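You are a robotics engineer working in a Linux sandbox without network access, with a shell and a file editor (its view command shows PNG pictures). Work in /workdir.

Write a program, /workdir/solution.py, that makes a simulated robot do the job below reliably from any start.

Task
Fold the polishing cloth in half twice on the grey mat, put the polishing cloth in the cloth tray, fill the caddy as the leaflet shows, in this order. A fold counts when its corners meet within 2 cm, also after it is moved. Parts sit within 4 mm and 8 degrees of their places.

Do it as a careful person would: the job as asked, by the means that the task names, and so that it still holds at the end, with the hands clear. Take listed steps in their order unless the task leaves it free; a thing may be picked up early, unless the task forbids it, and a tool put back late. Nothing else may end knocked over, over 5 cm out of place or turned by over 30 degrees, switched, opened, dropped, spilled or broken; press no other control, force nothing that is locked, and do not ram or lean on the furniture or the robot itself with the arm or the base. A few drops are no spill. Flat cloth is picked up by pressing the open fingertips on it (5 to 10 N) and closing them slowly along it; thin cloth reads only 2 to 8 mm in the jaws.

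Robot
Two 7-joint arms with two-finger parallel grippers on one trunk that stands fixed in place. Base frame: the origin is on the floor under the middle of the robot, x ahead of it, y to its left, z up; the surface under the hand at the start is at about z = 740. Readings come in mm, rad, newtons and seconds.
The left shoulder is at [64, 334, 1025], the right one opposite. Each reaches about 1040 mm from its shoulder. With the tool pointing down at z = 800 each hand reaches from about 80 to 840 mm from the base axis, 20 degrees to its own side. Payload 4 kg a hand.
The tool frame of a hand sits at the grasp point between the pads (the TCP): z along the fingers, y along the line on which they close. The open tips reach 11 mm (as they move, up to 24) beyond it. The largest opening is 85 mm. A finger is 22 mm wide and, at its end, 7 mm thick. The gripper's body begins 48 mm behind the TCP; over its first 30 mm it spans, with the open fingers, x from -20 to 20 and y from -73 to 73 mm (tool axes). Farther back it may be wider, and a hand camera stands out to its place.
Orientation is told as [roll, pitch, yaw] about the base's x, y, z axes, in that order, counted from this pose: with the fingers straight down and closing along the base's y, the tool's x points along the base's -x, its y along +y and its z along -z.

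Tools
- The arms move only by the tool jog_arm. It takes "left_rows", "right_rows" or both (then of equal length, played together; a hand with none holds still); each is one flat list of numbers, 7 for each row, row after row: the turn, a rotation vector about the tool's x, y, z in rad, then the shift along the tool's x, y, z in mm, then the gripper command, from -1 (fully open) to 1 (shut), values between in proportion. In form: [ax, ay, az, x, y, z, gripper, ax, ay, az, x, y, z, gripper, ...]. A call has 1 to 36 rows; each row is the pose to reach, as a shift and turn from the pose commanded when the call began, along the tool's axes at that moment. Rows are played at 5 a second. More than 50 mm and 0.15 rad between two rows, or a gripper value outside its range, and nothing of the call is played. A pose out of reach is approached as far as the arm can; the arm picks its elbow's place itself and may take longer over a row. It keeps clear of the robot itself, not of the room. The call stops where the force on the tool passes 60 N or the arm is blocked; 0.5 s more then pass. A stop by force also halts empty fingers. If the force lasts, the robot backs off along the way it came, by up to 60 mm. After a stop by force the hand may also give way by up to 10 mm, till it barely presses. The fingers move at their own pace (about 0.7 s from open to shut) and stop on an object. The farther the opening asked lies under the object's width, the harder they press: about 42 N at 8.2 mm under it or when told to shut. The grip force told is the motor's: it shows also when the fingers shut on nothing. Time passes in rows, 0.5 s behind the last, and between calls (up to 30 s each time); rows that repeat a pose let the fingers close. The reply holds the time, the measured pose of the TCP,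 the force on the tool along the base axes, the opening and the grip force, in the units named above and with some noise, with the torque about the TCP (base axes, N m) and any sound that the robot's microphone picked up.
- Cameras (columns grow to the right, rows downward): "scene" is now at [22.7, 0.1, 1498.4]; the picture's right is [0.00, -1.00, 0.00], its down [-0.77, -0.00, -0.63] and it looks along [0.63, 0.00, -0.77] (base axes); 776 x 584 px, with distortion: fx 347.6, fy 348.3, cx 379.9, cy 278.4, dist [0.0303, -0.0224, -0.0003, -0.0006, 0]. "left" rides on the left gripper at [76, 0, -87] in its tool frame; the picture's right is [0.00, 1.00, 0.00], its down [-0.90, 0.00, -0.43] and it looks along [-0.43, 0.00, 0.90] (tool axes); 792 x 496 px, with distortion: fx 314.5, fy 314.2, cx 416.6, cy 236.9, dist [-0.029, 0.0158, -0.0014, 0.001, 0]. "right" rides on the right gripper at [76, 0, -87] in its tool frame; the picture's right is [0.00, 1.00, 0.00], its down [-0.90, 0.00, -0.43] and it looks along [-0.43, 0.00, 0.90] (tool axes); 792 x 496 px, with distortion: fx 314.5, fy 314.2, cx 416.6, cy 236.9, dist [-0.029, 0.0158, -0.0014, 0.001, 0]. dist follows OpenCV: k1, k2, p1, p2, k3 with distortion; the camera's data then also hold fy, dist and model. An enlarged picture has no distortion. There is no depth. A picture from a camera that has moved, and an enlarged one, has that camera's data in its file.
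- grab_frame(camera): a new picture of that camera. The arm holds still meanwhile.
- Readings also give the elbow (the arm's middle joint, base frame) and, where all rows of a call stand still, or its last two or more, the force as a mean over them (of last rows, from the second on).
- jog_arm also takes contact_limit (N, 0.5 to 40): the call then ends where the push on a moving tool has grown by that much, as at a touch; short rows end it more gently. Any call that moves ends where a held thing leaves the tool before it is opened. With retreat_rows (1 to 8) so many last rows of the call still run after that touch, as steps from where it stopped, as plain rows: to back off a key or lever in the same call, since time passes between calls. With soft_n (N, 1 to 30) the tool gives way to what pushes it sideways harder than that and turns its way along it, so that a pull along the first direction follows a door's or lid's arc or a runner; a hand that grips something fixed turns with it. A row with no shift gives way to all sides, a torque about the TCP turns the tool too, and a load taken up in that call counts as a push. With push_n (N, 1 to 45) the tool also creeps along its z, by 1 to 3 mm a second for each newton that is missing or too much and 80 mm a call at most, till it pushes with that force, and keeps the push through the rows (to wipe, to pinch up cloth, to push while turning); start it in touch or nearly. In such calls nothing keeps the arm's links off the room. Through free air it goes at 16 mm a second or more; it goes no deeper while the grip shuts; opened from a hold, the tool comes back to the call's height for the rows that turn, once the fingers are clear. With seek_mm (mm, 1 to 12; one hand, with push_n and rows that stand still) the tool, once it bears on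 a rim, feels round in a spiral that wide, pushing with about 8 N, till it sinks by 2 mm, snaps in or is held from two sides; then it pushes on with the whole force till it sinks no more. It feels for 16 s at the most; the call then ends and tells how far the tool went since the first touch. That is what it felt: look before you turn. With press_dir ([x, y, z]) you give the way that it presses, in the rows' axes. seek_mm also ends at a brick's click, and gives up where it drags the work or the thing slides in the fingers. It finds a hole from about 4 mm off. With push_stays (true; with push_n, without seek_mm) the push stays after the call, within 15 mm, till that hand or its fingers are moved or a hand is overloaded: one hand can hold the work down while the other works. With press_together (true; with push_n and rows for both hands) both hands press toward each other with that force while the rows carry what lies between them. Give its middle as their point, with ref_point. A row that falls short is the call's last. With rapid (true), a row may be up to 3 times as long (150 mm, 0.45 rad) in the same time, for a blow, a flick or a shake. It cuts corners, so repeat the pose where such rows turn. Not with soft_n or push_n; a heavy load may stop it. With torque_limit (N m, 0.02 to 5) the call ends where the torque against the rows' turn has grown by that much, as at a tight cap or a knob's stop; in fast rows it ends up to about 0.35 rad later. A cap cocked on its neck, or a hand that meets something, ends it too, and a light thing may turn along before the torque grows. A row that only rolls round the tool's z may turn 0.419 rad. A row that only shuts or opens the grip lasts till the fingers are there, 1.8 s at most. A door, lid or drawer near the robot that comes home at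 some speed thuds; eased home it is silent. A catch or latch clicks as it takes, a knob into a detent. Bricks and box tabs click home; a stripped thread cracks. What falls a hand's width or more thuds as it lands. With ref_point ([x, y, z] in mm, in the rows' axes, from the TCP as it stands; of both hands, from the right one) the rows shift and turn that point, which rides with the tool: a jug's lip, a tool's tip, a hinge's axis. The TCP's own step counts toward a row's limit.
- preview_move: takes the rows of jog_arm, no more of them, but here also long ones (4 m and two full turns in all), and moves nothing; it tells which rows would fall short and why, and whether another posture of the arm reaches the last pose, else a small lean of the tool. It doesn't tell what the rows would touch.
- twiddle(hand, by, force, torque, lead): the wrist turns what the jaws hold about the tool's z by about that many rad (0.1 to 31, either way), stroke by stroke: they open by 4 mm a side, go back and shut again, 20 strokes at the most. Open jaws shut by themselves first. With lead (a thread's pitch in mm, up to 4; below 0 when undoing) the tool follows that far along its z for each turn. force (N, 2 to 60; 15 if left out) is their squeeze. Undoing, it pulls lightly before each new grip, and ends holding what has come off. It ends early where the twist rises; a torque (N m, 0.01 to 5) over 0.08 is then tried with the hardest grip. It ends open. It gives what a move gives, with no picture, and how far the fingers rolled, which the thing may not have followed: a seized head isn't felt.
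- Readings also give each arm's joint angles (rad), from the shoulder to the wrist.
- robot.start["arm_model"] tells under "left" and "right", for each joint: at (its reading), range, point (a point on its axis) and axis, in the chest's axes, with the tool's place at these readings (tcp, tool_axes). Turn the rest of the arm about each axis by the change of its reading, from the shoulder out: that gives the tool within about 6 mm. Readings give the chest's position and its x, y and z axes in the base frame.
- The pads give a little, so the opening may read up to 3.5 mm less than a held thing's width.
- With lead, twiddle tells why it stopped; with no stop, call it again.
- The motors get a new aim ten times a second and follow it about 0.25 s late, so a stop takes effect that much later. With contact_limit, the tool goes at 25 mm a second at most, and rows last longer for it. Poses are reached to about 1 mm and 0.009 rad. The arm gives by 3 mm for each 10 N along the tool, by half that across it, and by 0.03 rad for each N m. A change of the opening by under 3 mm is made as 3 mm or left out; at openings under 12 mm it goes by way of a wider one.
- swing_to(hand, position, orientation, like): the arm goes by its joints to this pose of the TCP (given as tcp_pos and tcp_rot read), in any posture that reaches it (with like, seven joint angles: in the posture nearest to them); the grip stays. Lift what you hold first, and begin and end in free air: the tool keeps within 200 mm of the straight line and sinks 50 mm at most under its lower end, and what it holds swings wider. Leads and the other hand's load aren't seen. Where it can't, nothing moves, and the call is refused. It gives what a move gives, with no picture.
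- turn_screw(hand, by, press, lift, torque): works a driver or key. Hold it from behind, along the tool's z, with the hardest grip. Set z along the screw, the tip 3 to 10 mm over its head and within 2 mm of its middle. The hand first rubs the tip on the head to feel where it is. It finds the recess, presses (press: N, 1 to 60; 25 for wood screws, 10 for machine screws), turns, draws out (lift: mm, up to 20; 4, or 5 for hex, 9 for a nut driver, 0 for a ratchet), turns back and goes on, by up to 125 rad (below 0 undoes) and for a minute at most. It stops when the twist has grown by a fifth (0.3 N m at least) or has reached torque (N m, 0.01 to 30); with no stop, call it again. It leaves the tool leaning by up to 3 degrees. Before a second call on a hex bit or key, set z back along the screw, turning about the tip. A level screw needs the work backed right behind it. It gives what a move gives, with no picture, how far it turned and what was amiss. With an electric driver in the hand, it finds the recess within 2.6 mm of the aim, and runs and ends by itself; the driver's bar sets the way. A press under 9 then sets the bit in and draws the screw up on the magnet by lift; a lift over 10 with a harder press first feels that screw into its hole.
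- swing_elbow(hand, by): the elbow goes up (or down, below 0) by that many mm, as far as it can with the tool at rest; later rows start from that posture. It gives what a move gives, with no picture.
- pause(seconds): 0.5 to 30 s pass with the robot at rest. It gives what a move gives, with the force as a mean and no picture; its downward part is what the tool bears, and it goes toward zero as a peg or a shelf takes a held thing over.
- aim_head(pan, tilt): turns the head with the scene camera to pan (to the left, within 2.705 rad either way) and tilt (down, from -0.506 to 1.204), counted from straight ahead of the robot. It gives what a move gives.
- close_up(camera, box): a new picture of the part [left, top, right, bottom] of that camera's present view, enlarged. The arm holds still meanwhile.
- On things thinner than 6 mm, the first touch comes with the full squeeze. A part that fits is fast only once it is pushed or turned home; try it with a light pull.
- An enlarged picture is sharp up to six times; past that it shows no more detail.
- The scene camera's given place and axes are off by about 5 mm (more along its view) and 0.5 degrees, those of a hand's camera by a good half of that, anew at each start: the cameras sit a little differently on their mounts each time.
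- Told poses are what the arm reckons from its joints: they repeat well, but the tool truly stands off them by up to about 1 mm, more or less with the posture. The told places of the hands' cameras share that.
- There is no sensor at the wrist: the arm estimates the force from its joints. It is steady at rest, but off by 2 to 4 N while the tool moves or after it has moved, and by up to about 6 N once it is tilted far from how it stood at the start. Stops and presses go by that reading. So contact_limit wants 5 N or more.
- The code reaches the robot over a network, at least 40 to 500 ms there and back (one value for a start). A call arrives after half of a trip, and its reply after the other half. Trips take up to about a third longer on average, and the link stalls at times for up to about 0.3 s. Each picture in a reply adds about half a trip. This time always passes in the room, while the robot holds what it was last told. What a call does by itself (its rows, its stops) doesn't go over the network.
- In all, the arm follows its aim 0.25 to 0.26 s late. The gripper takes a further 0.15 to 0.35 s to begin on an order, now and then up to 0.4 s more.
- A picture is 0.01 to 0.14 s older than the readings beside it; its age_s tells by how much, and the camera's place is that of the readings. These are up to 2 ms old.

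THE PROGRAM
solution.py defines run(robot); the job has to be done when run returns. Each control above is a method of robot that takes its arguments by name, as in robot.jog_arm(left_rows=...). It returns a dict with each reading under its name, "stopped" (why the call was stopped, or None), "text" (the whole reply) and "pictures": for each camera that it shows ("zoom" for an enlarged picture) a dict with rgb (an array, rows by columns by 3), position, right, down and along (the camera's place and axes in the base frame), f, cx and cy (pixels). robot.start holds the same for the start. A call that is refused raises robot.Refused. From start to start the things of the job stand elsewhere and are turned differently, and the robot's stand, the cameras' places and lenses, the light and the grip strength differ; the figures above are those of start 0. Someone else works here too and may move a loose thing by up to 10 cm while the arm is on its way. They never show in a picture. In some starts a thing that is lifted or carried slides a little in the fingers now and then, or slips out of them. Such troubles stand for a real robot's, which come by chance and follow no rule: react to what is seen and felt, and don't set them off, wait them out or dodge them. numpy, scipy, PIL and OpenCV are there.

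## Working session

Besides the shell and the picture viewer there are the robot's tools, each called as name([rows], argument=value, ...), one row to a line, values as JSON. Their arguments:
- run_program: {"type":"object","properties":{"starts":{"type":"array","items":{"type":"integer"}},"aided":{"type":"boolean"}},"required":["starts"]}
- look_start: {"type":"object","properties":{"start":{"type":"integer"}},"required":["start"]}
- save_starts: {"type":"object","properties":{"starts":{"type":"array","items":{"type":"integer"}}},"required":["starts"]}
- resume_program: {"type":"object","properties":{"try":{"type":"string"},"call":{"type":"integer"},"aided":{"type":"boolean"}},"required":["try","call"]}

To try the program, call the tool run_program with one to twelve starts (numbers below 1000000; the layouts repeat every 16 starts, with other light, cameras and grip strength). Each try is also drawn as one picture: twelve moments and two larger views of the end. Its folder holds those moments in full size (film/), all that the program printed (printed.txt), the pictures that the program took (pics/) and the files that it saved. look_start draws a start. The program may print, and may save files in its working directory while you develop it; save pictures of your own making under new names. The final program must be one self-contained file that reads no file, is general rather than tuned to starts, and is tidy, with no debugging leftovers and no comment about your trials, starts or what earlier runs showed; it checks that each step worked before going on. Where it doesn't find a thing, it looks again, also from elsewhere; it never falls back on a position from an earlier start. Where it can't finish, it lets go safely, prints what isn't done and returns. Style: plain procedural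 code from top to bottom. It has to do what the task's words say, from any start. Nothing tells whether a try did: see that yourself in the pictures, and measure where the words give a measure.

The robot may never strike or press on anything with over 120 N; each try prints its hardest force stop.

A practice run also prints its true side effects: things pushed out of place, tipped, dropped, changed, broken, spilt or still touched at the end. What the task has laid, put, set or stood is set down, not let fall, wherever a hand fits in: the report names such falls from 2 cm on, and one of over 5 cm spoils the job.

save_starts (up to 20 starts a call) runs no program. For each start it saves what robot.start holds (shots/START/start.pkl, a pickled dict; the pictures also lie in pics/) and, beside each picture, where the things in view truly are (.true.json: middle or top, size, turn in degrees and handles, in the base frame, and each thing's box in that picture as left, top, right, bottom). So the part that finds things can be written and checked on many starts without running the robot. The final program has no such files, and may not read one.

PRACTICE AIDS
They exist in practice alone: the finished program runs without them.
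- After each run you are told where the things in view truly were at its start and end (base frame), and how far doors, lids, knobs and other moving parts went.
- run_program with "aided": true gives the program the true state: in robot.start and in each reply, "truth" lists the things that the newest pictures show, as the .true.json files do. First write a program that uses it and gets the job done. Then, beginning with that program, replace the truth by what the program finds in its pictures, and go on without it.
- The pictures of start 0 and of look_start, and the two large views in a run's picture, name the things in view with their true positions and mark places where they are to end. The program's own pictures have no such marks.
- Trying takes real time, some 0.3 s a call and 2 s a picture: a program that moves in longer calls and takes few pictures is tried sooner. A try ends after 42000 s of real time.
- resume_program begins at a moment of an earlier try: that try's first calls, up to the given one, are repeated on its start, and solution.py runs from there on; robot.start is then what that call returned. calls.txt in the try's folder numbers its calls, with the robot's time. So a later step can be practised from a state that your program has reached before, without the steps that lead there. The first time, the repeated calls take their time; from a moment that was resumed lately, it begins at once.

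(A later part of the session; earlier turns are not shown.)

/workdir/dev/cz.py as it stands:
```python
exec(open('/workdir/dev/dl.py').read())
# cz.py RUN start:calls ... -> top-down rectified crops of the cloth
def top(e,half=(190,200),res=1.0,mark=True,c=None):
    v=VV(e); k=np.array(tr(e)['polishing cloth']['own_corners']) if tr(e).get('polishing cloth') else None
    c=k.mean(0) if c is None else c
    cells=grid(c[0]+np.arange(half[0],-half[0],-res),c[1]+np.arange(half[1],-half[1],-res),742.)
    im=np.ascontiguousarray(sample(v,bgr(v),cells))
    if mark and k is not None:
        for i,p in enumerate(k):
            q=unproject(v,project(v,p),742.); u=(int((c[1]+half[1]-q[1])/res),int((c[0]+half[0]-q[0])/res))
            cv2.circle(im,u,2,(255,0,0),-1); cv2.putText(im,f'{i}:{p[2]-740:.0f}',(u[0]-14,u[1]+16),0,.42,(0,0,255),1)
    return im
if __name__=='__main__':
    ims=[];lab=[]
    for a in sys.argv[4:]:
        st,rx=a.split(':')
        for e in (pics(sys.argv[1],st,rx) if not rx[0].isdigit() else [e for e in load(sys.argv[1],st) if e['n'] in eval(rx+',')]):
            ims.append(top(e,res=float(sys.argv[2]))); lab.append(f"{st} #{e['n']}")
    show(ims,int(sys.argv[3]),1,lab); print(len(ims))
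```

```bash
cd /workdir; cat src/a_core.py src/x_run.py src/z_dev.py; cat dev/rb.py dev/r10.py dev/v.sh dev/build.sh dev/k1.py
```

```text
"""Fold the polishing cloth twice, lay it in the tray, then fill the cleaning caddy.

Lengths are in mm, angles in rad, places in the robot's base frame.
"""
import cv2
import numpy as np
from scipy import ndimage
from scipy.fft import irfft2, rfft2
from scipy.optimize import least_squares, minimize
from scipy.spatial.distance import cdist
from scipy.spatial.transform import Rotation

HANDS = ("left", "right")
SIDE = {"left": 1, "right": -1}
OTHER = {"left": "right", "right": "left"}
X, Y, Z = np.eye(3)
TOOL_DOWN = np.diag([-1.0, 1.0, -1.0])
TABLE = 740.0
OPEN = 85.0

SHOULDER = {"left": np.array([60.0, 332.0, 1025.0]), "right": np.array([60.0, -332.0, 1025.0])}
UPPER_ARM, FOREARM, WRIST_TO_TCP = 421.0, 314.5, 309.5
JOINT_SIGN = {"left": np.array([-1, 1, 1, 1, 1, 1, 1]), "right": np.array([1, 1, -1, 1, -1, 1, -1])}
JOINT_LIMIT = np.array([3.054, 2.199, 3.054, 2.53, 3.054, 2.042, 3.054])

MAT = (690, 910)
TRAY = (230, 22)
LEAFLET = 420
CLOTH = 315
CADDY = (204, 58, 28)
COLOURS = {"teal": (187, 19, 0.17), "red": (9, 16, 0.55), "green": (135, 32, 0.2), "yellow": (48, 14, 0.38), "blue": (209, 13, 0.33)}
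# In the leaflet's order. Shapes are rings (height, radius) from the foot up; a hole is (place along the caddy, diameter).
PARTS = {
    "cleaner bottle": {
        "colour": "teal", "width": 34, "squeeze": 28, "middle": 44, "grip": 72, "slope": 0, "label": True,
        "hole": (76, 35.6),
        "shape": [("colour", [(0, 17), (28, 17)]), ("unsure", [(28, 17), (68, 17)]), ("colour", [(68, 17), (76, 17), (82, 11)]),
                  ("white", [(82, 9.5), (97, 9.5), (112, 6.5)])]},
    "dust blower": {
        "colour": "red", "width": 50, "squeeze": 40, "middle": 57, "grip": 59, "slope": 0.2, "label": False,
        "hole": (18, 29.6),
        "shape": [("black", [(0, 14), (26, 14)]),
                  ("colour", [(26, 14), (33, 20), (44, 24), (57, 25), (70, 24.5), (81, 21), (89, 13)]),
                  ("black", [(89, 9), (98, 4)]), ("black", [(98, 4), (128, 2)])]},
    "swab tube": {
        "colour": "green", "width": 24, "squeeze": 19, "middle": 42, "grip": 72, "slope": 0, "label": True,
        "hole": (-38, 24.6),
        "shape": [("colour", [(0, 11.5), (30, 11.5)]), ("white", [(30, 11.5), (61, 11.5)]), ("colour", [(61, 11.5), (68, 11.5)]),
                  ("colour", [(68, 12.5), (83, 12.5)])]},
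    "lens brush": {
        "colour": "yellow", "width": 17, "squeeze": 9, "middle": 42, "grip": 64, "slope": 0, "label": False,
        "hole": (-84, 19),
        "shape": [("colour", [(0, 8.6), (84, 8.6)]), ("unsure", [(84, 6), (98, 6)]), ("black", [(98, 6), (115, 7.5), (125, 5)])]},
}
HOLE_DEPTH = 23

state = {}


class Failed(Exception):
    """A step did not work out."""


def need(condition, trouble):
    if not condition:
        raise Failed(trouble)


# ---------------------------------------------------------------- geometry

def vec(*values):
    return np.array(values, float)


def norm(v):
    return float(np.linalg.norm(v))


def unit(v):
    return np.asarray(v, float) / (norm(v) + 1e-12)


def level(p, z=0.0):
    return vec(p[0], p[1], z)


def heading(angle):
    return vec(np.cos(angle), np.sin(angle), 0)


def bearing(v):
    return float(np.arctan2(v[1], v[0]))


def wrap(angle):
    return (angle + np.pi) % (2 * np.pi) - np.pi


def spin(axis, angle):
    return Rotation.from_rotvec(unit(axis) * angle).as_matrix()


def turn_between(first, second):
    return Rotation.from_matrix(second @ first.T).as_rotvec()


def upright(camera_side):
    """The tool straight down, with its camera on the given side."""
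    x = unit(level(camera_side))
    return np.column_stack([x, np.cross(-Z, x), -Z])


def pointed(R, toward, angle):
    """The tool tipped so that its fingers point more toward a level direction."""
    return spin(np.cross(-Z, level(toward)), angle) @ R


def tip_length(gap):
    """How far the fingertips reach beyond the TCP at this opening."""
    return 24 - 57.15 + np.sqrt(57.15 ** 2 - (gap / 2 - 6.2) ** 2)


def tips_at(p, R, gap=0.0):
    """The waypoint that has the middle of the fingertips at p."""
    return p - tip_length(gap) * R[:, 2], R, gap


# ---------------------------------------------------------------- arms

def pose(hand):
    now = state["now"]
    R = Rotation.from_euler("xyz", now[hand + "_tcp_rot"]).as_matrix() @ TOOL_DOWN
    return np.array(now[hand + "_tcp_pos"], float), R


def tips(hand):
    p, R = pose(hand)
    return p + tip_length(state["gap"][hand]) * R[:, 2]


def width(hand):
    return state["now"][hand + "_gripper_width"]


def joints(hand):
    return np.array(state["now"][hand + "_joint angles"])


def move(ways, step=40.0, hold=0, **options):
    """Play each hand's waypoints (place, rotation, opening; None keeps it) in straight lines.

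    Returns whether the hands got there.
    """
    ways = {hand: way if isinstance(way, list) else [way] for hand, way in ways.items()}
    last = {hand: (*state["aim"][hand], state["gap"][hand]) for hand in ways}
    rows = {hand: [] for hand in ways}
    for goals in zip(*ways.values()):
        count, legs = 1, {}
        for hand, goal in zip(ways, goals):
            goal = (*goal, None, None)
            p, R, gap = (old if new is None else new for old, new in zip(last[hand], goal))
            turn = Rotation.from_matrix(last[hand][1].T @ R).as_rotvec()
            count = max(count, int(np.ceil(max(norm(p - last[hand][0]) / step, norm(turn) / 0.145))))
            legs[hand] = (*last[hand][:2], p - last[hand][0], turn, gap)
            last[hand] = (p, R, gap)
        for hand, (p, R, shift, turn, gap) in legs.items():
            rows[hand] += [(p + shift * k, R @ Rotation.from_rotvec(turn * k).as_matrix(), gap)
                           for k in np.arange(1, count + 1) / count]
    rows = {hand: played + played[-1:] * hold for hand, played in rows.items()}
    while rows[hand]:
        count = safe_rows(rows.get("right", []), 92)
        if count == 0:
            raise_elbow()
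            count = safe_rows(rows["right"], 92) or min(safe_rows(rows["right"], 62), 4)
            need(count, "the right elbow would come too near the wall")
        lists = {}
        for hand in ways:
            p0, R0 = state["aim"][hand]
            lists[hand + "_rows"] = [
                float(number) for p, R, gap in rows[hand][:count]
                for number in (*Rotation.from_matrix(R0.T @ R).as_rotvec(), *R0.T @ (p - p0), 1 - 2 * gap / OPEN)]
        state["now"] = now = state["robot"].jog_arm(**lists, **options)
        arrived = not now["stopped"] and "out of reach" not in now["text"]
        for hand in ways:
            p, R, state["gap"][hand] = rows[hand][:count][-1]
            state["aim"][hand] = (p, R) if arrived and "push_n" not in options else pose(hand)
            del rows[hand][:count]
        if not arrived:
            return False
    return True


def arm_at(hand, angles):
    """The tool's place and rotation, the joints' places and their axes at these joint angles."""
    model, R, shift, points, axes = state["arms"][hand], np.eye(3), state["now"]["chest position"], [], []
    for at, point, axis, angle in zip(model["at"], model["point"], model["axis"], angles):
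        points.append(R @ point + shift)
        axes.append(R @ axis)
        turn = spin(axes[-1], angle - at)
        R, shift = turn @ R, turn @ (shift - points[-1]) + points[-1]
    return R @ model["tcp"] + shift, R @ np.transpose(model["tool_axes"]), np.array(points), np.array(axes)


def elbow_strayed(hand):
    """How far the elbow is from its highest place."""
    return norm(state["now"][hand + "_elbow"] - posture(hand, *state["aim"][hand])[1])


def raise_elbow():
    """Bring the right elbow back up and away from the wall, with the hand staying where it is."""
    if elbow_strayed("right") > 25:
        if pose("right")[0][2] > 930 and "right" not in state["pinching"]:
            swing("right", *state["aim"]["right"])
        elif joints("right")[5] > 0.25:
            state["now"] = state["robot"].swing_elbow(hand="right", by=150)


def safe_rows(rows, margin):
    """How many of these rows the right arm can play, by the least joint motion, before its elbow nears the wall."""
    angles, wall = joints("right"), state.get("wall", -490)
    first = arm_at("right", angles)[2][3, 1]
    for count, (p, R, _) in enumerate(rows[:36]):
        for _ in range(3):
            at, turned, points, axes = arm_at("right", angles)
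            slopes = np.hstack([np.cross(axes, at - points) / 1000, axes]).T
            angles = angles + np.linalg.lstsq(slopes, np.append((p - at) / 1000, turn_between(turned, R)), rcond=0.01)[0]
        if points[3, 1] < min(np.clip(posture("right", p, R)[1][1] - 20, wall + 62, wall + margin), max(first - 2, wall + 56)):
            return count
    return 36


def swing(hand, p, R):
    """Go by the joints to a pose in free air, ending with the elbow up."""
    rot = Rotation.from_matrix(R @ TOOL_DOWN).as_euler("xyz")
    state["now"] = now = state["robot"].swing_to(hand=hand, position=[float(v) for v in p], orientation=list(map(float, rot)),
                                                 like=[float(v) for v in posture(hand, p, R)[0]])
    state["aim"][hand] = pose(hand)
    need(not now["stopped"], f"the {hand} arm was stopped on its way")


def posture(hand, p, R):
    """Joint angles, elbow place and room to the arm's limits (rad) at a pose, with the elbow up."""
    wrist, shoulder = p - WRIST_TO_TCP * R[:, 2], SHOULDER[hand]
    span, line = norm(wrist - shoulder), unit(wrist - shoulder)
    hinge = unit(np.cross(Z, line))
    along = min((UPPER_ARM ** 2 - FOREARM ** 2 + span ** 2) / (2 * span), UPPER_ARM)
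    upper = along * line + np.sqrt(UPPER_ARM ** 2 - along ** 2) * np.cross(line, hinge)
    fore = unit(wrist - shoulder - upper)
    M = np.array([np.cross(hinge, fore), hinge, fore]) @ R @ np.diag([-1.0, -1.0, 1.0])
    angles = vec(bearing(line), np.arctan2(upper @ unit(level(line)), upper[2]), 0, np.arccos(np.clip(fore @ unit(upper), -1, 1)),
                 np.arctan2(M[1, 2], M[0, 2]), np.arccos(np.clip(M[2, 2], -1, 1)), np.arctan2(M[2, 1], -M[2, 0]))
    room = min(*(JOINT_LIMIT - np.abs(angles)), angles[3] - 0.1, angles[5] - 0.2)
    return angles * JOINT_SIGN[hand], shoulder + upper, room


# ---------------------------------------------------------------- the job

def note_start(robot):
    """Take in the first readings."""
    start = robot.start
    state.update(robot=robot, now=start, arms=start["arm_model"], gap=dict.fromkeys(HANDS, OPEN), held=None, pinching={},
                 parts={}, seated=set(), tried=[], cameras={}, fix=dict.fromkeys((*HANDS, "scene"), np.zeros(6)))
    state["aim"], state["caddy shift"] = {hand: pose(hand) for hand in HANDS}, np.zeros(3)
    for hand in HANDS:
        view, (p, R) = view_of(start["pictures"][hand]), pose(hand)
        state["cameras"][hand] = dict(view, place=R.T @ (view["place"] - p), axes=view["axes"] @ R)


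def get_ready():
    """Bring the arms into a known posture, find the things and tune the cameras to the arms."""
    robot = state["robot"]
    robot.aim_head(pan=0, tilt=0.9)
    state["cameras"]["scene"] = view_of(robot.grab_frame(camera="scene")["pictures"]["scene"])
    move({"left": (vec(400, 300, 1020),), "right": (vec(430, -230, 1020),)})
    swing("left", vec(300, 420, 1000), upright(X))
    swing("right", vec(380, -260, 1000), upright(X))
    move({"right": (vec(215, -320, 1000),)}, hold=1)
    view = look("scene", vec(560, -60, TABLE), 480)
    tray = find_tray(view)
    need(tray is not None, "the tray is not to be seen")
    state["tray"], state["tray turn"] = tray
    find_bounds(view, tray[0])
    note('bounds', state['front'], state['wall'], *state['leaflet']) #dbg
    survey()
    calibrate()


def calibrate():
    """Tune the hand cameras on the fingers, then the head's on where they see the tray and the caddy."""
    for _ in range(3):
        before = state["tray"], state["caddy"][0]
        R = pointed(upright(X), X, 0.5)
        travel("left", before[0] + vec(-105, 0, 220), R, OPEN)
        travel("right", vec(before[1][0] - 40, max(before[1][1], state["wall"] + 150), 950), R, OPEN)
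        tuned = [calibrate_hand_camera(hand) for hand in HANDS]
        close = find_tray(look("left", before[0], 175)), find_caddy(look("right", before[1], 130))
        for hand in HANDS:
            park(hand)
        view = look("scene", (before[0] + before[1]) / 2, 380)
        seen = find_tray(view), find_caddy(view)
        need(seen[0] and seen[1], "the tray or the caddy is not to be seen")
        state["tray"], state["caddy"] = seen[0][0], seen[1]
        if all(tuned) and all(close) and all(norm(a[0] - b) < 4 for a, b in zip(seen, before)):
            break
    else:
        raise Failed("the cameras can't be tuned")
    true, pixels = np.array([place for place, _ in close]), project(view, np.array([place for place, _ in seen]))
    doubt = vec(3, 3, 6, 0.005, 0.005, 0.005)
    state["fix"]["scene"] = doubt * least_squares(
        lambda q: np.append((project(corrected(view, q * doubt), true) - pixels) * 2, q), np.zeros(6)).x
    state["tray"], state["caddy"] = true[0], close[1]
    find_bounds(corrected(view, state["fix"]["scene"]), true[0])
    note('calib', true, state['fix']['scene'][:3], state['fix']['scene'][3:] * 1000, state['front'], state['wall']) #dbg


def succeeds(step, /, *arguments, **options):
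    """Whether a step runs through without a mishap."""
    try:
        step(*arguments, **options)
    except (Failed, state["robot"].Refused) as trouble:
        note('FAILED', step.__name__, trouble) #dbg
        state["trouble"] = str(trouble)
        return False
    return True


def put_back():
    """Set the held part down on a free place of the mat."""
    name, foot, _ = state["held"]
    p, R = pose("right")
    move({"right": (p + 30 * Z,)}, step=15)
    drop = min(np.min(state["load"][:, :3] @ R[2] - state["load"][:, 3]), foot @ R[2])
    poses = [(level(spot - turned @ foot, TABLE - drop), turned)
             for spot in free_spots(name, lambda place: True)[:6] for turned in (spin(Z, k * np.pi / 4) @ R for k in range(8))]
    set_down(name, *best_pose(poses, width("right") + 15, obstacles(), R, 70)[1:])


def free_hands():
    """After a mishap: set down what is held, open the jaws and lift the hands."""
    for hand in HANDS:
        state["aim"][hand] = pose(hand)
    if state["held"] and holds(state["held"][0]) and not succeeds(put_back) and state["held"]:
        move({"right": (level(pose("right")[0], TABLE),)}, step=10, contact_limit=6)
        state["aim"]["right"] = pose("right")
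        let_go()
    state["held"] = None
    if state["pinching"]:
        places = {hand: tips(hand) - state["origin"] for hand in state["pinching"]}
        ways = {hand: kept_clear(spot(max(ahead, min(up, 220)), left * (0.7 if up > 150 else 1), min(up, 35)), state["aim"][hand][1])
                for hand, (ahead, left, up) in places.items()}
        succeeds(move, ways, step=20, contact_limit=10)
        release(*places)
    for hand in HANDS:
        p, R = state["aim"][hand]
        if p[2] < 860:
            move({hand: [(p + 2 * Z, None, min(width(hand) + 15, OPEN)), (p + 2 * Z,), (p + 90 * Z,)]}, step=20)


def attempt(step, *arguments, tries=4):
    """Do a step, starting it afresh after a mishap."""
    for _ in range(tries):
        if succeeds(step, *arguments):
            return
        succeeds(free_hands)
    raise Failed(state["trouble"])


def fill_caddy():
    """Put the parts into their holes in the leaflet's order, looking after each at what is in."""
    for _ in range(8):
        survey()
        missing = [name for name in PARTS if name not in state["seated"]]
        if not missing:
            return
        fill_hole(missing[0])
    raise Failed(f"the {missing[0]} won't stay in its hole")


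def run(robot):
    note_start(robot)
    steps = [("find the things", get_ready, 3), ("fold the cloth twice and put it in the tray", fold_cloth, 7),
             ("put the caddy back", return_caddy, 3), ("fill the caddy", fill_caddy, 12)]
    while steps and succeeds(attempt, steps[0][1], tries=steps[0][2]):
        del steps[0]
    if steps:
        print(f"Stopped because {state['trouble']}. Not done: {'; '.join(title for title, _, _ in steps)}.")
        if "origin" in state:
            succeeds(return_caddy)
            succeeds(free_hands)
    else:
        print("The cloth lies folded twice in the tray and the caddy is filled.")
    for hand in HANDS:
        if "leaflet" in state and "caddy" in state:
            succeeds(park, hand)


# ---- dev only
import os, re, sys, pickle, time, traceback
say = print
LOG = []
def note(*a):
    def f(x):
        if isinstance(x, np.ndarray): return str(np.round(x, 2 if x.size and abs(x).max() < 7 else 0).tolist()).replace('.0,', ',').replace('.0]', ']').replace(' ', '')
        if isinstance(x, (float, np.floating)): return f'{x:.2f}'
        return str(x)
    with open('out.txt', 'a') as o: o.write(' '.join(f(x) for x in a) + '\n')
def variant():
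    m = re.search(r'start(\d+)', os.getcwd()); return int(m.group(1)) // 16 if m else None
TRUTH = {}
def true_corners(): return np.array(TRUTH['polishing cloth']['own_corners'])
class Spy:
    def __init__(s, robot):
        s.r = robot; s.start = robot.start; s.Refused = robot.Refused; s.n = 0; s.t0 = time.time(); s.clock = 0
        for t in robot.start.get('truth', []): TRUTH[t['name']] = t
    def __getattr__(s, name):
        def call(**kw):
            if time.time() - s.t0 > globals().get('LIMIT', 1e9): raise TimeoutError
            who = '<'.join(f.name for f in traceback.extract_stack()[::-1][1:5] if f.name not in ('move', 'look', 'run', '<module>', '<listcomp>'))
            try: r = getattr(s.r, name)(**kw)
            except s.Refused as e: note('REFUSED', name, who, e); raise
            s.n += 1; s.clock = r.get('clock', s.clock)
            for t in r.get('truth') or []: TRUTH[t['name']] = t
            e = dict(n=s.n, name=name, who=who, kw=kw, r={k: v for k, v in r.items() if k != 'pictures'}, aim=dict(state.get('aim', {})))
            e['state'] = pickle.dumps({k: v for k, v in state.items() if k not in ('robot', 'cameras', 'now')})
            for k, p in (r.get('pictures') or {}).items():
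                e['pic'] = dict(p, rgb=cv2.imencode('.jpg', np.ascontiguousarray(p['rgb']), [1, 97, cv2.IMWRITE_JPEG_SAMPLING_FACTOR, cv2.IMWRITE_JPEG_SAMPLING_FACTOR_444])[1]); e['fix'] = dict(state.get('fix', {}))
            with open('log.pkl', 'ab') as o: pickle.dump(e, o)
            t = f'#{s.n} [{s.clock:.0f} {time.time()-s.t0:.0f}] {name[:5]} {who}'
            if 'left_tcp_pos' in r:
                for h in HANDS:
                    if h + '_rows' in kw or kw.get('hand') == h:
                        t += f" |{h[0]} {r[h+'_tcp_pos']} F{np.round(r[h+'_wrist_force']).astype(int).tolist()} w{r[h+'_gripper_width']} e{np.round(r[h+'_elbow']).astype(int).tolist()} j{np.min(JOINT_LIMIT-np.abs(r[h+'_joint angles'])):.2f}"
                ex = [l for l in r['text'].split('\n') if l and not l.startswith(('clock', 'left_', 'right_', 'chest', 'head', 'left joints', 'right joints', 'truth'))]
                t += ' ' + ' '.join(ex)[:260]
            else: t += ' ' + kw.get('camera', '')
            note(t.replace(', ', ','))
            return r
        return call
main_run = globals().get('run')
def run(robot):
    try: (globals().get('experiment') or main_run)(Spy(robot))
    except Exception:
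        note(traceback.format_exc()); say(traceback.format_exc()[-600:])
def snap(tag, c, r):
    look('scene', c, r)
    if TRUTH: note('K', tag, true_corners() - state['origin'], TRUTH['polishing cloth']['top_z'] - 740)
def tag(name):
    if not TRUTH: note('K', name); return
    k = true_corners(); note('K', name, k - state['origin'], TRUTH['polishing cloth']['top_z'] - 740, round(cdist(k, k).max(), 1))
    if name == 'flat':
        far = np.argsort(-k[:, 2] - k[:, 0])
        state['want'] = {s: [max(part, key=lambda i: s * k[i, 1]) for part in (far[:2], far[2:])] for s in (1, -1)}
    if name == 'tray': say('spread', round(cdist(k, k).max(), 1))
def peeked(hand, corner, side, layers, top, low):
    o = state['origin']; t = ''; w = None
    if TRUTH:
        k = true_corners(); w = state['want'][side] if layers == 2 else (state['want'][1][1], state['want'][-1][1]); t = ('err', top - k[w[0]], (low - k[w[1]])[:2], 'mem', (corner - k[w[1]])[:2], 'rel', k - k[w[1]], list(map(int, w)), round(cdist(k, k).max()))
    note('P', hand[0], layers, top - o, (low - o)[:2], *t)
    with open('peeks.pkl', 'ab') as f: pickle.dump(dict(n=state['robot'].n, hand=hand, corner=corner, side=side, layers=layers, top=top, low=low, k=true_corners() if TRUTH else None, want=w), f)

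CASES = {1390: ("042", 89), 1381: ('042', 144), 1377: ('042', 145), 1380: ('042', 150), 1382: ('042', 166)}
def begin(robot):
    st = int(re.search(r'start(\d+)', os.getcwd()).group(1)); run, n = CASES[st]
    restore(robot, run, st, n); P = []
    with open(f'/workdir/runs/{run}_start{st}/peeks.pkl', 'rb') as f:
        while True:
            try: P.append(pickle.load(f))
            except EOFError: break
    P = [p for p in P if p['n'] <= n]
    l, r = ([p for p in P if p['layers'] == 2 and p['side'] == s][-1] for s in (1, -1))
    state['L'] = [r['want'][1], r['want'][0], l['want'][0], l['want'][1]]; state['want'] = {1: l['want'], -1: r['want']}
    return st, l, r
def L(name):
    k = true_corners()[state['L']]; note('L', name, k[1:] - k[0], round(cdist(k, k).max(), 1), 'L0', k[0] - state['origin'])
    say(name, np.round(k[1:] - k[0]).astype(int).tolist(), round(cdist(k, k).max(), 1), 'K', round((k[1] + k[2] - k[3] - k[0])[1]))
def side_pose(hand, centre, angle=2.75, out=160, up=70, tip=0.7):
    outward = heading(angle * SIDE[hand]); R = pointed(upright(outward), -outward, tip)
    move({hand: (centre + out * outward + up * Z - R @ state["cameras"][hand]["place"], R, OPEN)}, step=48, hold=1)

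def scoop(hand, edge, inward, bite, outer, inner, last=0, spare=14):
    R0, gap = closing_along(hand, inward), bite + spare
    def at(opening, height=0):
        tilt = min((inner - outer) / (opening + 7), 0.35)
        return tips_at(ground(edge) + (bite - opening / 2) * inward + (height + outer + (opening / 2 + 7) * tilt) * Z, pointed(R0, inward, tilt), opening)
    move({hand: [at(gap, 100), at(gap, 30)]}, step=48)
    move({hand: at(gap)}, step=6, hold=1, contact_limit=22); f = state['now'][hand + '_wrist_force'][2]
    move({hand: [at(opening) for opening in np.linspace(gap, last, 8)[1:]]}, hold=2)
    say('F', f, state['now'][hand + '_wrist_force'][2], 'W', width(hand), 'z', tips(hand)[2].round(1)); state['pinching'][hand] = bite

def experiment(robot):
    st, l, r = begin(robot)
    corners = {p['hand']: p['low'] for p in (l, r)}
    fold_again(corners, 4.5, BITE); L('patted')
    if MORE:
        match_top_corner("right", corners["right"], edge_axes(corners)[0], (-1, -4.5), 6); L('twice'); put_in_tray(); L('tray')
def smooth(corner, along): say('flap', stray_edges(corner), [l.split()[1:] for l in open('out.txt') if l[:2] in ('W ', 'F ')])
#!/bin/bash
# v.sh 'python line' files... : build an experiment
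cd /workdir; echo "$1" > /tmp/v.py; shift; dev/build.sh dev/res.py "$@" /tmp/v.py
#!/bin/bash
# dev/build.sh [experiment files]  -> solution.py with the spy;   dev/build.sh final -> clean solution.py
cd /workdir
if [ "$1" = final ]; then cat src/[a-y]_*.py | grep -v '#dbg$' > solution.py; else cat src/[a-y]_*.py "$@" src/z_dev.py > solution.py; fi
python3 -m py_compile solution.py && date

LIMIT = 70 * 60
def experiment(robot):
    note_start(robot); attempt(get_ready, tries=3)
    for k in range(2):
        if succeeds(fold_cloth) or robot.n > 130: break
        succeeds(free_hands)
    print(state.get('trouble'))
```

```bash
cd /workdir; sed -n 275,500p src/g_cloth.py
```

```text
                 for hand, (edge, inward, bite) in grips.items() if hand not in state["pinching"]}
        if not grips:
            return
        move({hand: [(state["aim"][hand][0] + 3 * Z, None, 24), (state["aim"][hand][0] + 20 * Z,)] for hand in grips}, step=10)
    raise Failed("the fingers can't get hold of the cloth")


def pinch_tips(found):
    """Pinch tips of the cloth (place, way in, flaw), and note which hands have got a clean corner."""
    pinch({hand: (tip, inward, 32) for hand, (tip, inward, _) in found.items()})
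    state["by corner"].update({hand: flaw < 14 and width(hand) < 3.6 for hand, (_, _, flaw) in found.items()})


def release(*hands):
    """Open the fingers a little and draw them up without dragging the cloth."""
    move({hand: (state["aim"][hand][0] + 3 * Z, None, 24) for hand in hands}, hold=1)
    ways = {}
    for hand in hands:
        p, R = state["aim"][hand]
        ways[hand] = [(p + 25 * Z - 8 * level(R[:, 2]), None, 36), (p + 70 * Z - 20 * level(R[:, 2]),)]
        state["pinching"].pop(hand, None)
    move(ways, step=20)


def carry(ways, **options):
    """Move the fingertips that pinch the cloth through these places and rotations."""
    arrived = move({hand: [kept_clear(p, R) for p, R in way] for hand, way in ways.items()}, **options)
    state["pinching"] = {hand: bite for hand, bite in state["pinching"].items() if width(hand) > 0.7}
    need(all(hand in state["pinching"] for hand in ways), "the cloth slipped")
    need(arrived or "contact_limit" in options, "a hand was stopped as it carried the cloth")


def carry_abreast(span, way, aside=0.0, **options):
    """Carry the cloth with the hands side by side; the way is a list of (ahead, up, slant)."""
    carry({hand: [(spot(ahead, aside + SIDE[hand] * span / 2, up), slant(hand, inward, inward / 5 + max(spot(ahead, 0)[0] - 680, 0) / 400))
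                  for ahead, up, inward in way] for hand in HANDS}, **options)


def lay_out(span, aside=0.0, drag=0.0):
    """Lay the hanging cloth down away from the robot, so that its lowest part is nearest, and look at it."""
    if span > 330:
        carry_abreast(span, [(-20, 235, 0.5), (40, 175, 0.3), (155, 85, 0.15)], step=30)
        carry_abreast(span - 15, [(190, 62, 0.12)])
    else:
        carry_abreast(span, [(-20 - drag, 298, 0.6), (85 - drag, 205, 0.6), (225 - drag, 80, 0.3), (262, 52, 0.3)], aside, step=30)
    return cloth_outline(spot(110, 0), 230)


def straighten(span, outline, tolerance):
    """Lay the cloth, held by two corners, down anew till its near edge lies straight and centred. Returns its outline and whether it does."""
    aside = 0.0
    for tries in range(3):
        corners, along, _, flaw = near_edge(outline)
        off_centre = (corners["left"] + corners["right"])[1] / 2 - spot(0, 0)[1]
        if flaw < tolerance + 2 * tries and -15 < off_centre < 8 and along[1] > 0.99:
            return outline, True
        if tries < 2:
            aside = np.clip(aside - off_centre * (flaw < 16), -40, 40)
            carry_abreast(span, [(105, 260, 0.6), (55, 335, 0.6), (-20, 335, 0.6)], aside, hold=4)
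            outline = lay_out(span, aside, 55)
    return outline, False


def take_near_side():
    """Pinch the cloth as it lies: its nearest tip with the right hand, its edge near the leftmost tip with the left."""
    step_aside(*HANDS)
    outline = cloth_outline(spot(150, 40), 400)
    near, inward = tip_toward(outline, -X - 0.5 * Y)
    left = tip_toward(outline, Y)[0]
    along = unit(left - near)
    back = np.cross(along, Z)
    side = outline[np.abs((left - outline) @ along - 55) < 2]
    pinch({"right": (near, inward, 33)})
    carry({"right": [(tips("right") + 8 * Z, pointed(state["aim"]["right"][1], Y - 0.5 * X, 0.3))]})
    pinch({"left": (side[np.argmin(side @ back)], back, 38)})


def hang(taut):
    """Lift the cloth by both grips and, if asked, draw them apart till it is taut. Returns their distance."""
    span = min(norm(tips("left") - tips("right")), 380)
    carry_abreast(span, [(110, 150, 0.3), (90, 340, 0.6), (-20, 365, 0.6)], hold=1 if taut else 4)
    if taut:
        carry_abreast(min(span + 120, 410), [(-20, 365, 0.6)], step=2.2, contact_limit=5)
        note('taut', span, norm(tips("left") - tips("right")), state['now']['left_wrist_force'], state['now']['right_wrist_force']) #dbg
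        span = norm(tips("left") - tips("right")) - 5
        carry_abreast(span, [(-20, 365, 0.6)], hold=4)
    return span


def trail(hand):
    """Let the cloth hang from one hand and lay it down so that its lowest part lies near the other. Returns its outline."""
    step_aside(OTHER[hand])
    carry({hand: [(spot(ahead, SIDE[hand] * out, up), slant(hand, inward, inward / 5))
                  for ahead, out, up, inward in ((150, 110, 220, 0.45), (20, 40, 365, 0.6), (0, 20, 365, 0.6), (0, 20, 365, 0.6),
                                                 (90, 70, 240, 0.6), (230, 170, 55, 0.6))]}, step=30)
    return cloth_outline(spot(110, 0), 230)


def can_take(hand, tip, inward):
    """Whether this hand gets at a tip of the cloth while the other holds its far side."""
    ahead, left, _ = tip - state["origin"]
    return -SIDE[hand] * left < min(120, 150 - 1.2 * ahead) and within_reach(hand, tip + 32 * inward)


def clear_of_rim(edge, inward):
    """Whether the fingers can pinch the cloth's edge here without the tray's rim between or under them."""
    outer, inner = off_rim(edge - 16 * inward), off_rim(edge + 36 * inward)
    return outer * inner > 0 and min(abs(outer + 2), abs(inner + 2)) > 10


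def fingers_fit(tip, inward):
    """Whether the open fingers can come down on either side of this tip of the cloth."""
    outer, inner = tip - 16 * inward, tip + 36 * inward
    fingers = np.array([[*p + up * Z, radius] for p in (outer, inner) for up, radius in ((12, 14), (60, 25), (110, 55))])
    return distance(fingers, obstacles()) > 0 and min(outer[0], inner[0]) > state["front"] + 4 and clear_of_rim(tip, inward)


def best_tip(outline, angles, cost):
    """Of the cloth's tips in these directions, the cheapest that is like a corner. Returns it, the way in and its flaw."""
    options = [(*tip_toward(outline, heading(angle)), corner_toward(outline, heading(angle))[1]) for angle in angles]
    return min(options, key=lambda option: min(option[2], 60) + cost(*option[:2]) + 100 * (not fingers_fit(*option[:2])))


def lowest_tip(hand, outline):
    """The corner that hung lowest and now lies nearest, for this hand to take."""
    return best_tip(outline, np.pi + np.linspace(-0.8, 0.8, 5), lambda tip, inward: tip[0] / 4 + 25 * (not can_take(hand, tip, inward)))


def take_any_tip():
    """Pinch a tip of the cloth wherever it has come to lie, and lift it."""
    def cost(tip, inward):
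        missed = sum(norm(tip - earlier) < 25 for earlier in state["tips tried"])
        return norm(tip - spot(100, 0)) / 10 + 60 * missed + 200 * (not any(within_reach(hand, tip + 32 * inward) for hand in HANDS))

    for hand in HANDS:
        park(hand)
    tip, inward, flaw = best_tip(cloth_outline(spot(150, 60), 420), np.arange(16) * np.pi / 8, cost)
    hand = "left" if tip[1] > 0 else "right"
    state["tips tried"].append(tip)
    step_aside(*HANDS)
    pinch_tips({hand: (tip, inward, flaw)})
    carry({hand: [(tips(hand) + 110 * Z, state["aim"][hand][1])]})


def take_with_both_hands():
    """Give each free hand a grip on the cloth. Returns whether the grips will bear a pull."""
    if "tips tried" not in state:
        state["tips tried"], state["by corner"] = [], dict.fromkeys(HANDS, False)
        take_near_side()
        return False
    if not state["pinching"]:
        take_any_tip()
    for hand in HANDS:
        if hand not in state["pinching"]:
            pinch_tips({hand: lowest_tip(hand, trail(OTHER[hand]))})
    return True


def near_tips(outline):
    """For each hand, the near corner on its side, the way into the cloth there and the corner's flaw."""
    corners, along, back, _ = near_edge(outline)
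    return {hand: (corners[hand], unit(back - SIDE[hand] * along), corner_toward(outline, SIDE[hand] * Y - X)[1]) for hand in HANDS}


def take_near_corners(span):
    """Lay the open cloth down and take it anew by its near corners."""
    carry_abreast(span, [(235, 36, 0.2)])
    release(*HANDS)
    step_aside(*HANDS)
    pinch_tips(near_tips(cloth_outline(spot(110, 0), 230)))


def take_lowest_tip(span, outline):
    """Let go with the hand that has held longer and, if it gets there, pinch the cloth's lowest tip with it."""
    hand = next(iter(state["pinching"]))
    if state["by corner"][hand] and not can_take(hand, *lowest_tip(hand, outline)[:2]):
        hand = OTHER[hand]
    if span <= 330:
        carry_abreast(span, [(240, 48, 0.6)])
    release(hand)
    tip, inward, flaw = lowest_tip(hand, outline)
    note('tip', hand, tip - state['origin'], inward, flaw) #dbg
    if can_take(hand, tip, inward):
        pinch_tips({hand: (tip, inward, flaw)})


def open_out(tolerance):
    """Hang the cloth from both hands and lay it out. Returns its outline if it lies flat; if not, takes a better grip."""
    span = hang(take_with_both_hands())
    by_edge = 255 < span < 308
    outline = lay_out(span, drag=30 * by_edge)
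    corners, along, _, flaw = near_edge(outline)
    open_wide = span < 310 and along[1] > 0.9 and flaw < 20
    if by_edge and along[1] > 0.9 and flaw < (45 if span > 275 or all(state["by corner"].values()) else 12):
        if min(corner[0] for corner in corners.values()) < spot(16, 0)[0]:
            outline, flat = straighten(span, outline, tolerance)
            if flat:
                return outline
            open_wide = True
    if open_wide and all(fingers_fit(tip, inward) for tip, inward, _ in near_tips(outline).values()):
        take_near_corners(span)
    else:
        take_lowest_tip(span, outline)
    return None


def spread():
    """Lay the cloth out flat, whatever state it is in, and keep hold of its far corners. Returns its outline.

    Whichever way a cloth hangs, its lowest point is a corner. So each hand in turn takes the lowest point,
    till they hold the two ends of one edge. A hand that loses its grip takes a new one in the next round.
    """
    for rounds in range(10):
        try:
            if (outline := open_out(11 + max(rounds - 3, 0))) is not None:
                return outline
        except Failed as trouble:
            note('LOST', trouble, list(state['pinching'])) #dbg
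            need(len(state["pinching"]) < 2, str(trouble))
    raise Failed("the cloth won't lie flat")


def edge_axes(corners):
    """The ways along the near edge (leftward) and off it."""
    along = unit(corners["left"] - corners["right"])
    return along, np.cross(along, Z)
```

```bash
cd /workdir; cat dev/res.py dev/sv.py; ls runs | tail -30
```

```text
def restore(robot, run, st, n):
    d = f'/workdir/runs/{run}_start{st}/'; L = []
    with open(d + 'log.pkl', 'rb') as f:
        while len(L) < n: L.append(pickle.load(f))
    S = pickle.load(open('/workdir/shots/5/start.pkl', 'rb')); now = robot.start
    if 'left_tcp_pos' not in now: now = [e['r'] for e in L if 'left_tcp_pos' in e['r']][-1]
    for e in L:
        for t in e['r'].get('truth') or []: TRUTH.setdefault('_', 0); TRUTH[t['name']] = t
    if 'state' in L[-1]: state.update(pickle.loads(L[-1]['state']))
    else:
        txt = open(d + 'out.txt').read(); F, W = map(float, re.search(r'calib .* (\S+) (\S+)\n', txt).groups())
        state.update(front=F, wall=W, origin=vec(*eval(re.search(r'origin (\S+)', txt).group(1))), parts={}, seated=set(), tried=[], held=None, pinching={},
                     fix=[e['fix'] for e in L if 'fix' in e][-1], tray=vec(*eval(re.search(r'calib (\S+)', txt).group(1))[0]), arms=S['arm_model']); state['tray turn'] = 0.
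    state.update(robot=robot, now=S, cameras={})
    for hand in HANDS:
        view, (p, R) = view_of(S['pictures'][hand]), pose(hand)
        state['cameras'][hand] = dict(view, place=R.T @ (view['place'] - p), axes=view['axes'] @ R)
    state['cameras']['scene'] = view_of(robot.grab_frame(camera='scene')['pictures']['scene'])
    state['now'] = now; state['aim'] = {h: pose(h) for h in HANDS}; state['gap'] = {}
    for h in HANDS: state['gap'][h] = (1 - [e['kw'][h + '_rows'][-1] for e in L if h + '_rows' in e['kw']][-1]) * OPEN / 2
def K(tag):
    look('scene', level(true_corners().mean(0), 745) + 30 * X, 60 + np.ptp(true_corners()[:, 1]) / 2.6); k = true_corners()
    note('K', tag, k - state['origin'], round(TRUTH['polishing cloth']['top_z'] - 740), *[round(state['now'][h + '_wrist_force'][2], 1) for h in HANDS]); return k
# sv.py RUN:ST.. REGEX scale cols : pictures of experiments (hand views turned upright)
import sys; a=sys.argv[1:]; sys.argv=sys.argv[:1]
exec(open('/workdir/dev/dl.py').read())
ims=[];lab=[]
for s in a[0].split(','):
    run,st=s.split(':')
    for e in pics(run,int(st),a[1]):
        v=V(e); im=bgr(v)
        if v['axes'][1][2]>0: im=np.ascontiguousarray(im[::-1,::-1])
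        ims.append(im); lab.append(f"{s} #{e['n']}")
show(ims,int(a[3]),float(a[2]),lab)
039_start1373
039_start1375
040_start1370
041_start1370
042_start1377
042_start1378
042_start1379
042_start1380
042_start1381
042_start1382
042_start1383
042_start1384
042_start1385
042_start1387
042_start1388
042_start1390
043_start1390
044_start1381
045_start1377
046_start1377
047_start1377
048_start1377
049_start1377
050_start1377
051_start1377
052_start1381
053_start1390
054_start1390
055_start1390
056_start1390
```

```bash
cd /workdir; python3 dev/sv.py 056:1390,055:1390,054:1390 '^(stray.*|fold_again<experiment) scene' 0.55 5; cat /tmp/dw.py | head -40; grep -v '^#' runs/056_start1390/out.txt | cut -c1-200
```

```text
import sys; sys.argv=sys.argv[:1]
exec(open('/workdir/dev/cz.py').read().split("if __name__")[0])
import pickle,re
rows=[];ims=[];lab=[]
for run in ('028','039','042'):
  for st in starts(run):
    L=load(run,st); txt=open(f'/workdir/runs/{run}_start{st}/out.txt').read()
    D=re.findall(r'^depth (\S+)',txt,re.M)
    P=[i for i,e in enumerate(L) if 'cloth_outline<fold_again' in e['who']]
    for j,i in enumerate(P):
        S=[e for e in L[i+1:i+5] if 'sweep' in e['who'] and 'left_rows' in e['kw']]
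        if len(S)<3: continue
        k=np.array(tr(L[i])['polishing cloth']['own_corners']); k=k[np.argsort(-k[:,1])]; l=k[:2][np.argsort(k[:2,2])]; r=k[2:][np.argsort(k[2:,2])]
        along=unit(level(l[0]-r[0])); back=np.cross(along,Z); d=S[1]['r']; p=np.array(S[2]['r']['left_tcp_pos'])
        R=Rotation.from_euler('xyz',S[2]['r']['left_tcp_rot']).as_matrix()@TOOL_DOWN; t=p+24*R[:,2]
        crease=l.mean(0)
        rows.append((S[2]['r']['left_gripper_width'],run,st,D[j] if j<len(D) else '',round((t-crease)@back),round((l[0]-t)@along),round((l[1]-t)@along),d['left_wrist_force'][2],round(t[2]-740,1),round(R[0,2],2),round(along[0],2),round(tr(L[i])['polishing cloth']['top_z']-740)))
for r in sorted(rows): print(*r)
truth [[-8,144,4],[16,-162,6],[14,-156,2],[-11,151,1]]
depth 146.58 4.50
F 8.50
W 2 3.20
F 8.20
W 2 4.00
F 8.30
W 2 4.30
K left [[19,148,2],[16,-162,7],[14,-156,2],[23,153,1]] 34.00 315.10
F 6.00
W 2 4.00
K lifted [[31,106,41],[12,-156,6],[14,-156,1],[38,101,27]] 57.00 265.60
behind 0.00 [[-28,12,3],[-47,-250,-32],[-45,-250,-37],[-21,7,-11]]
K landed [[36,-97,26],[12,-157,6],[14,-156,1],[46,-89,23]] 37.00 77.90
W 2.50 3.60
flap 55
K flap [[30,-151,31],[12,-157,6],[14,-156,1],[56,-131,31]] 31.00 57.30
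L patted [[-2,-1,5],[16,5,30],[42,25,30]] 57.30 L0 [14,-156,1]
```

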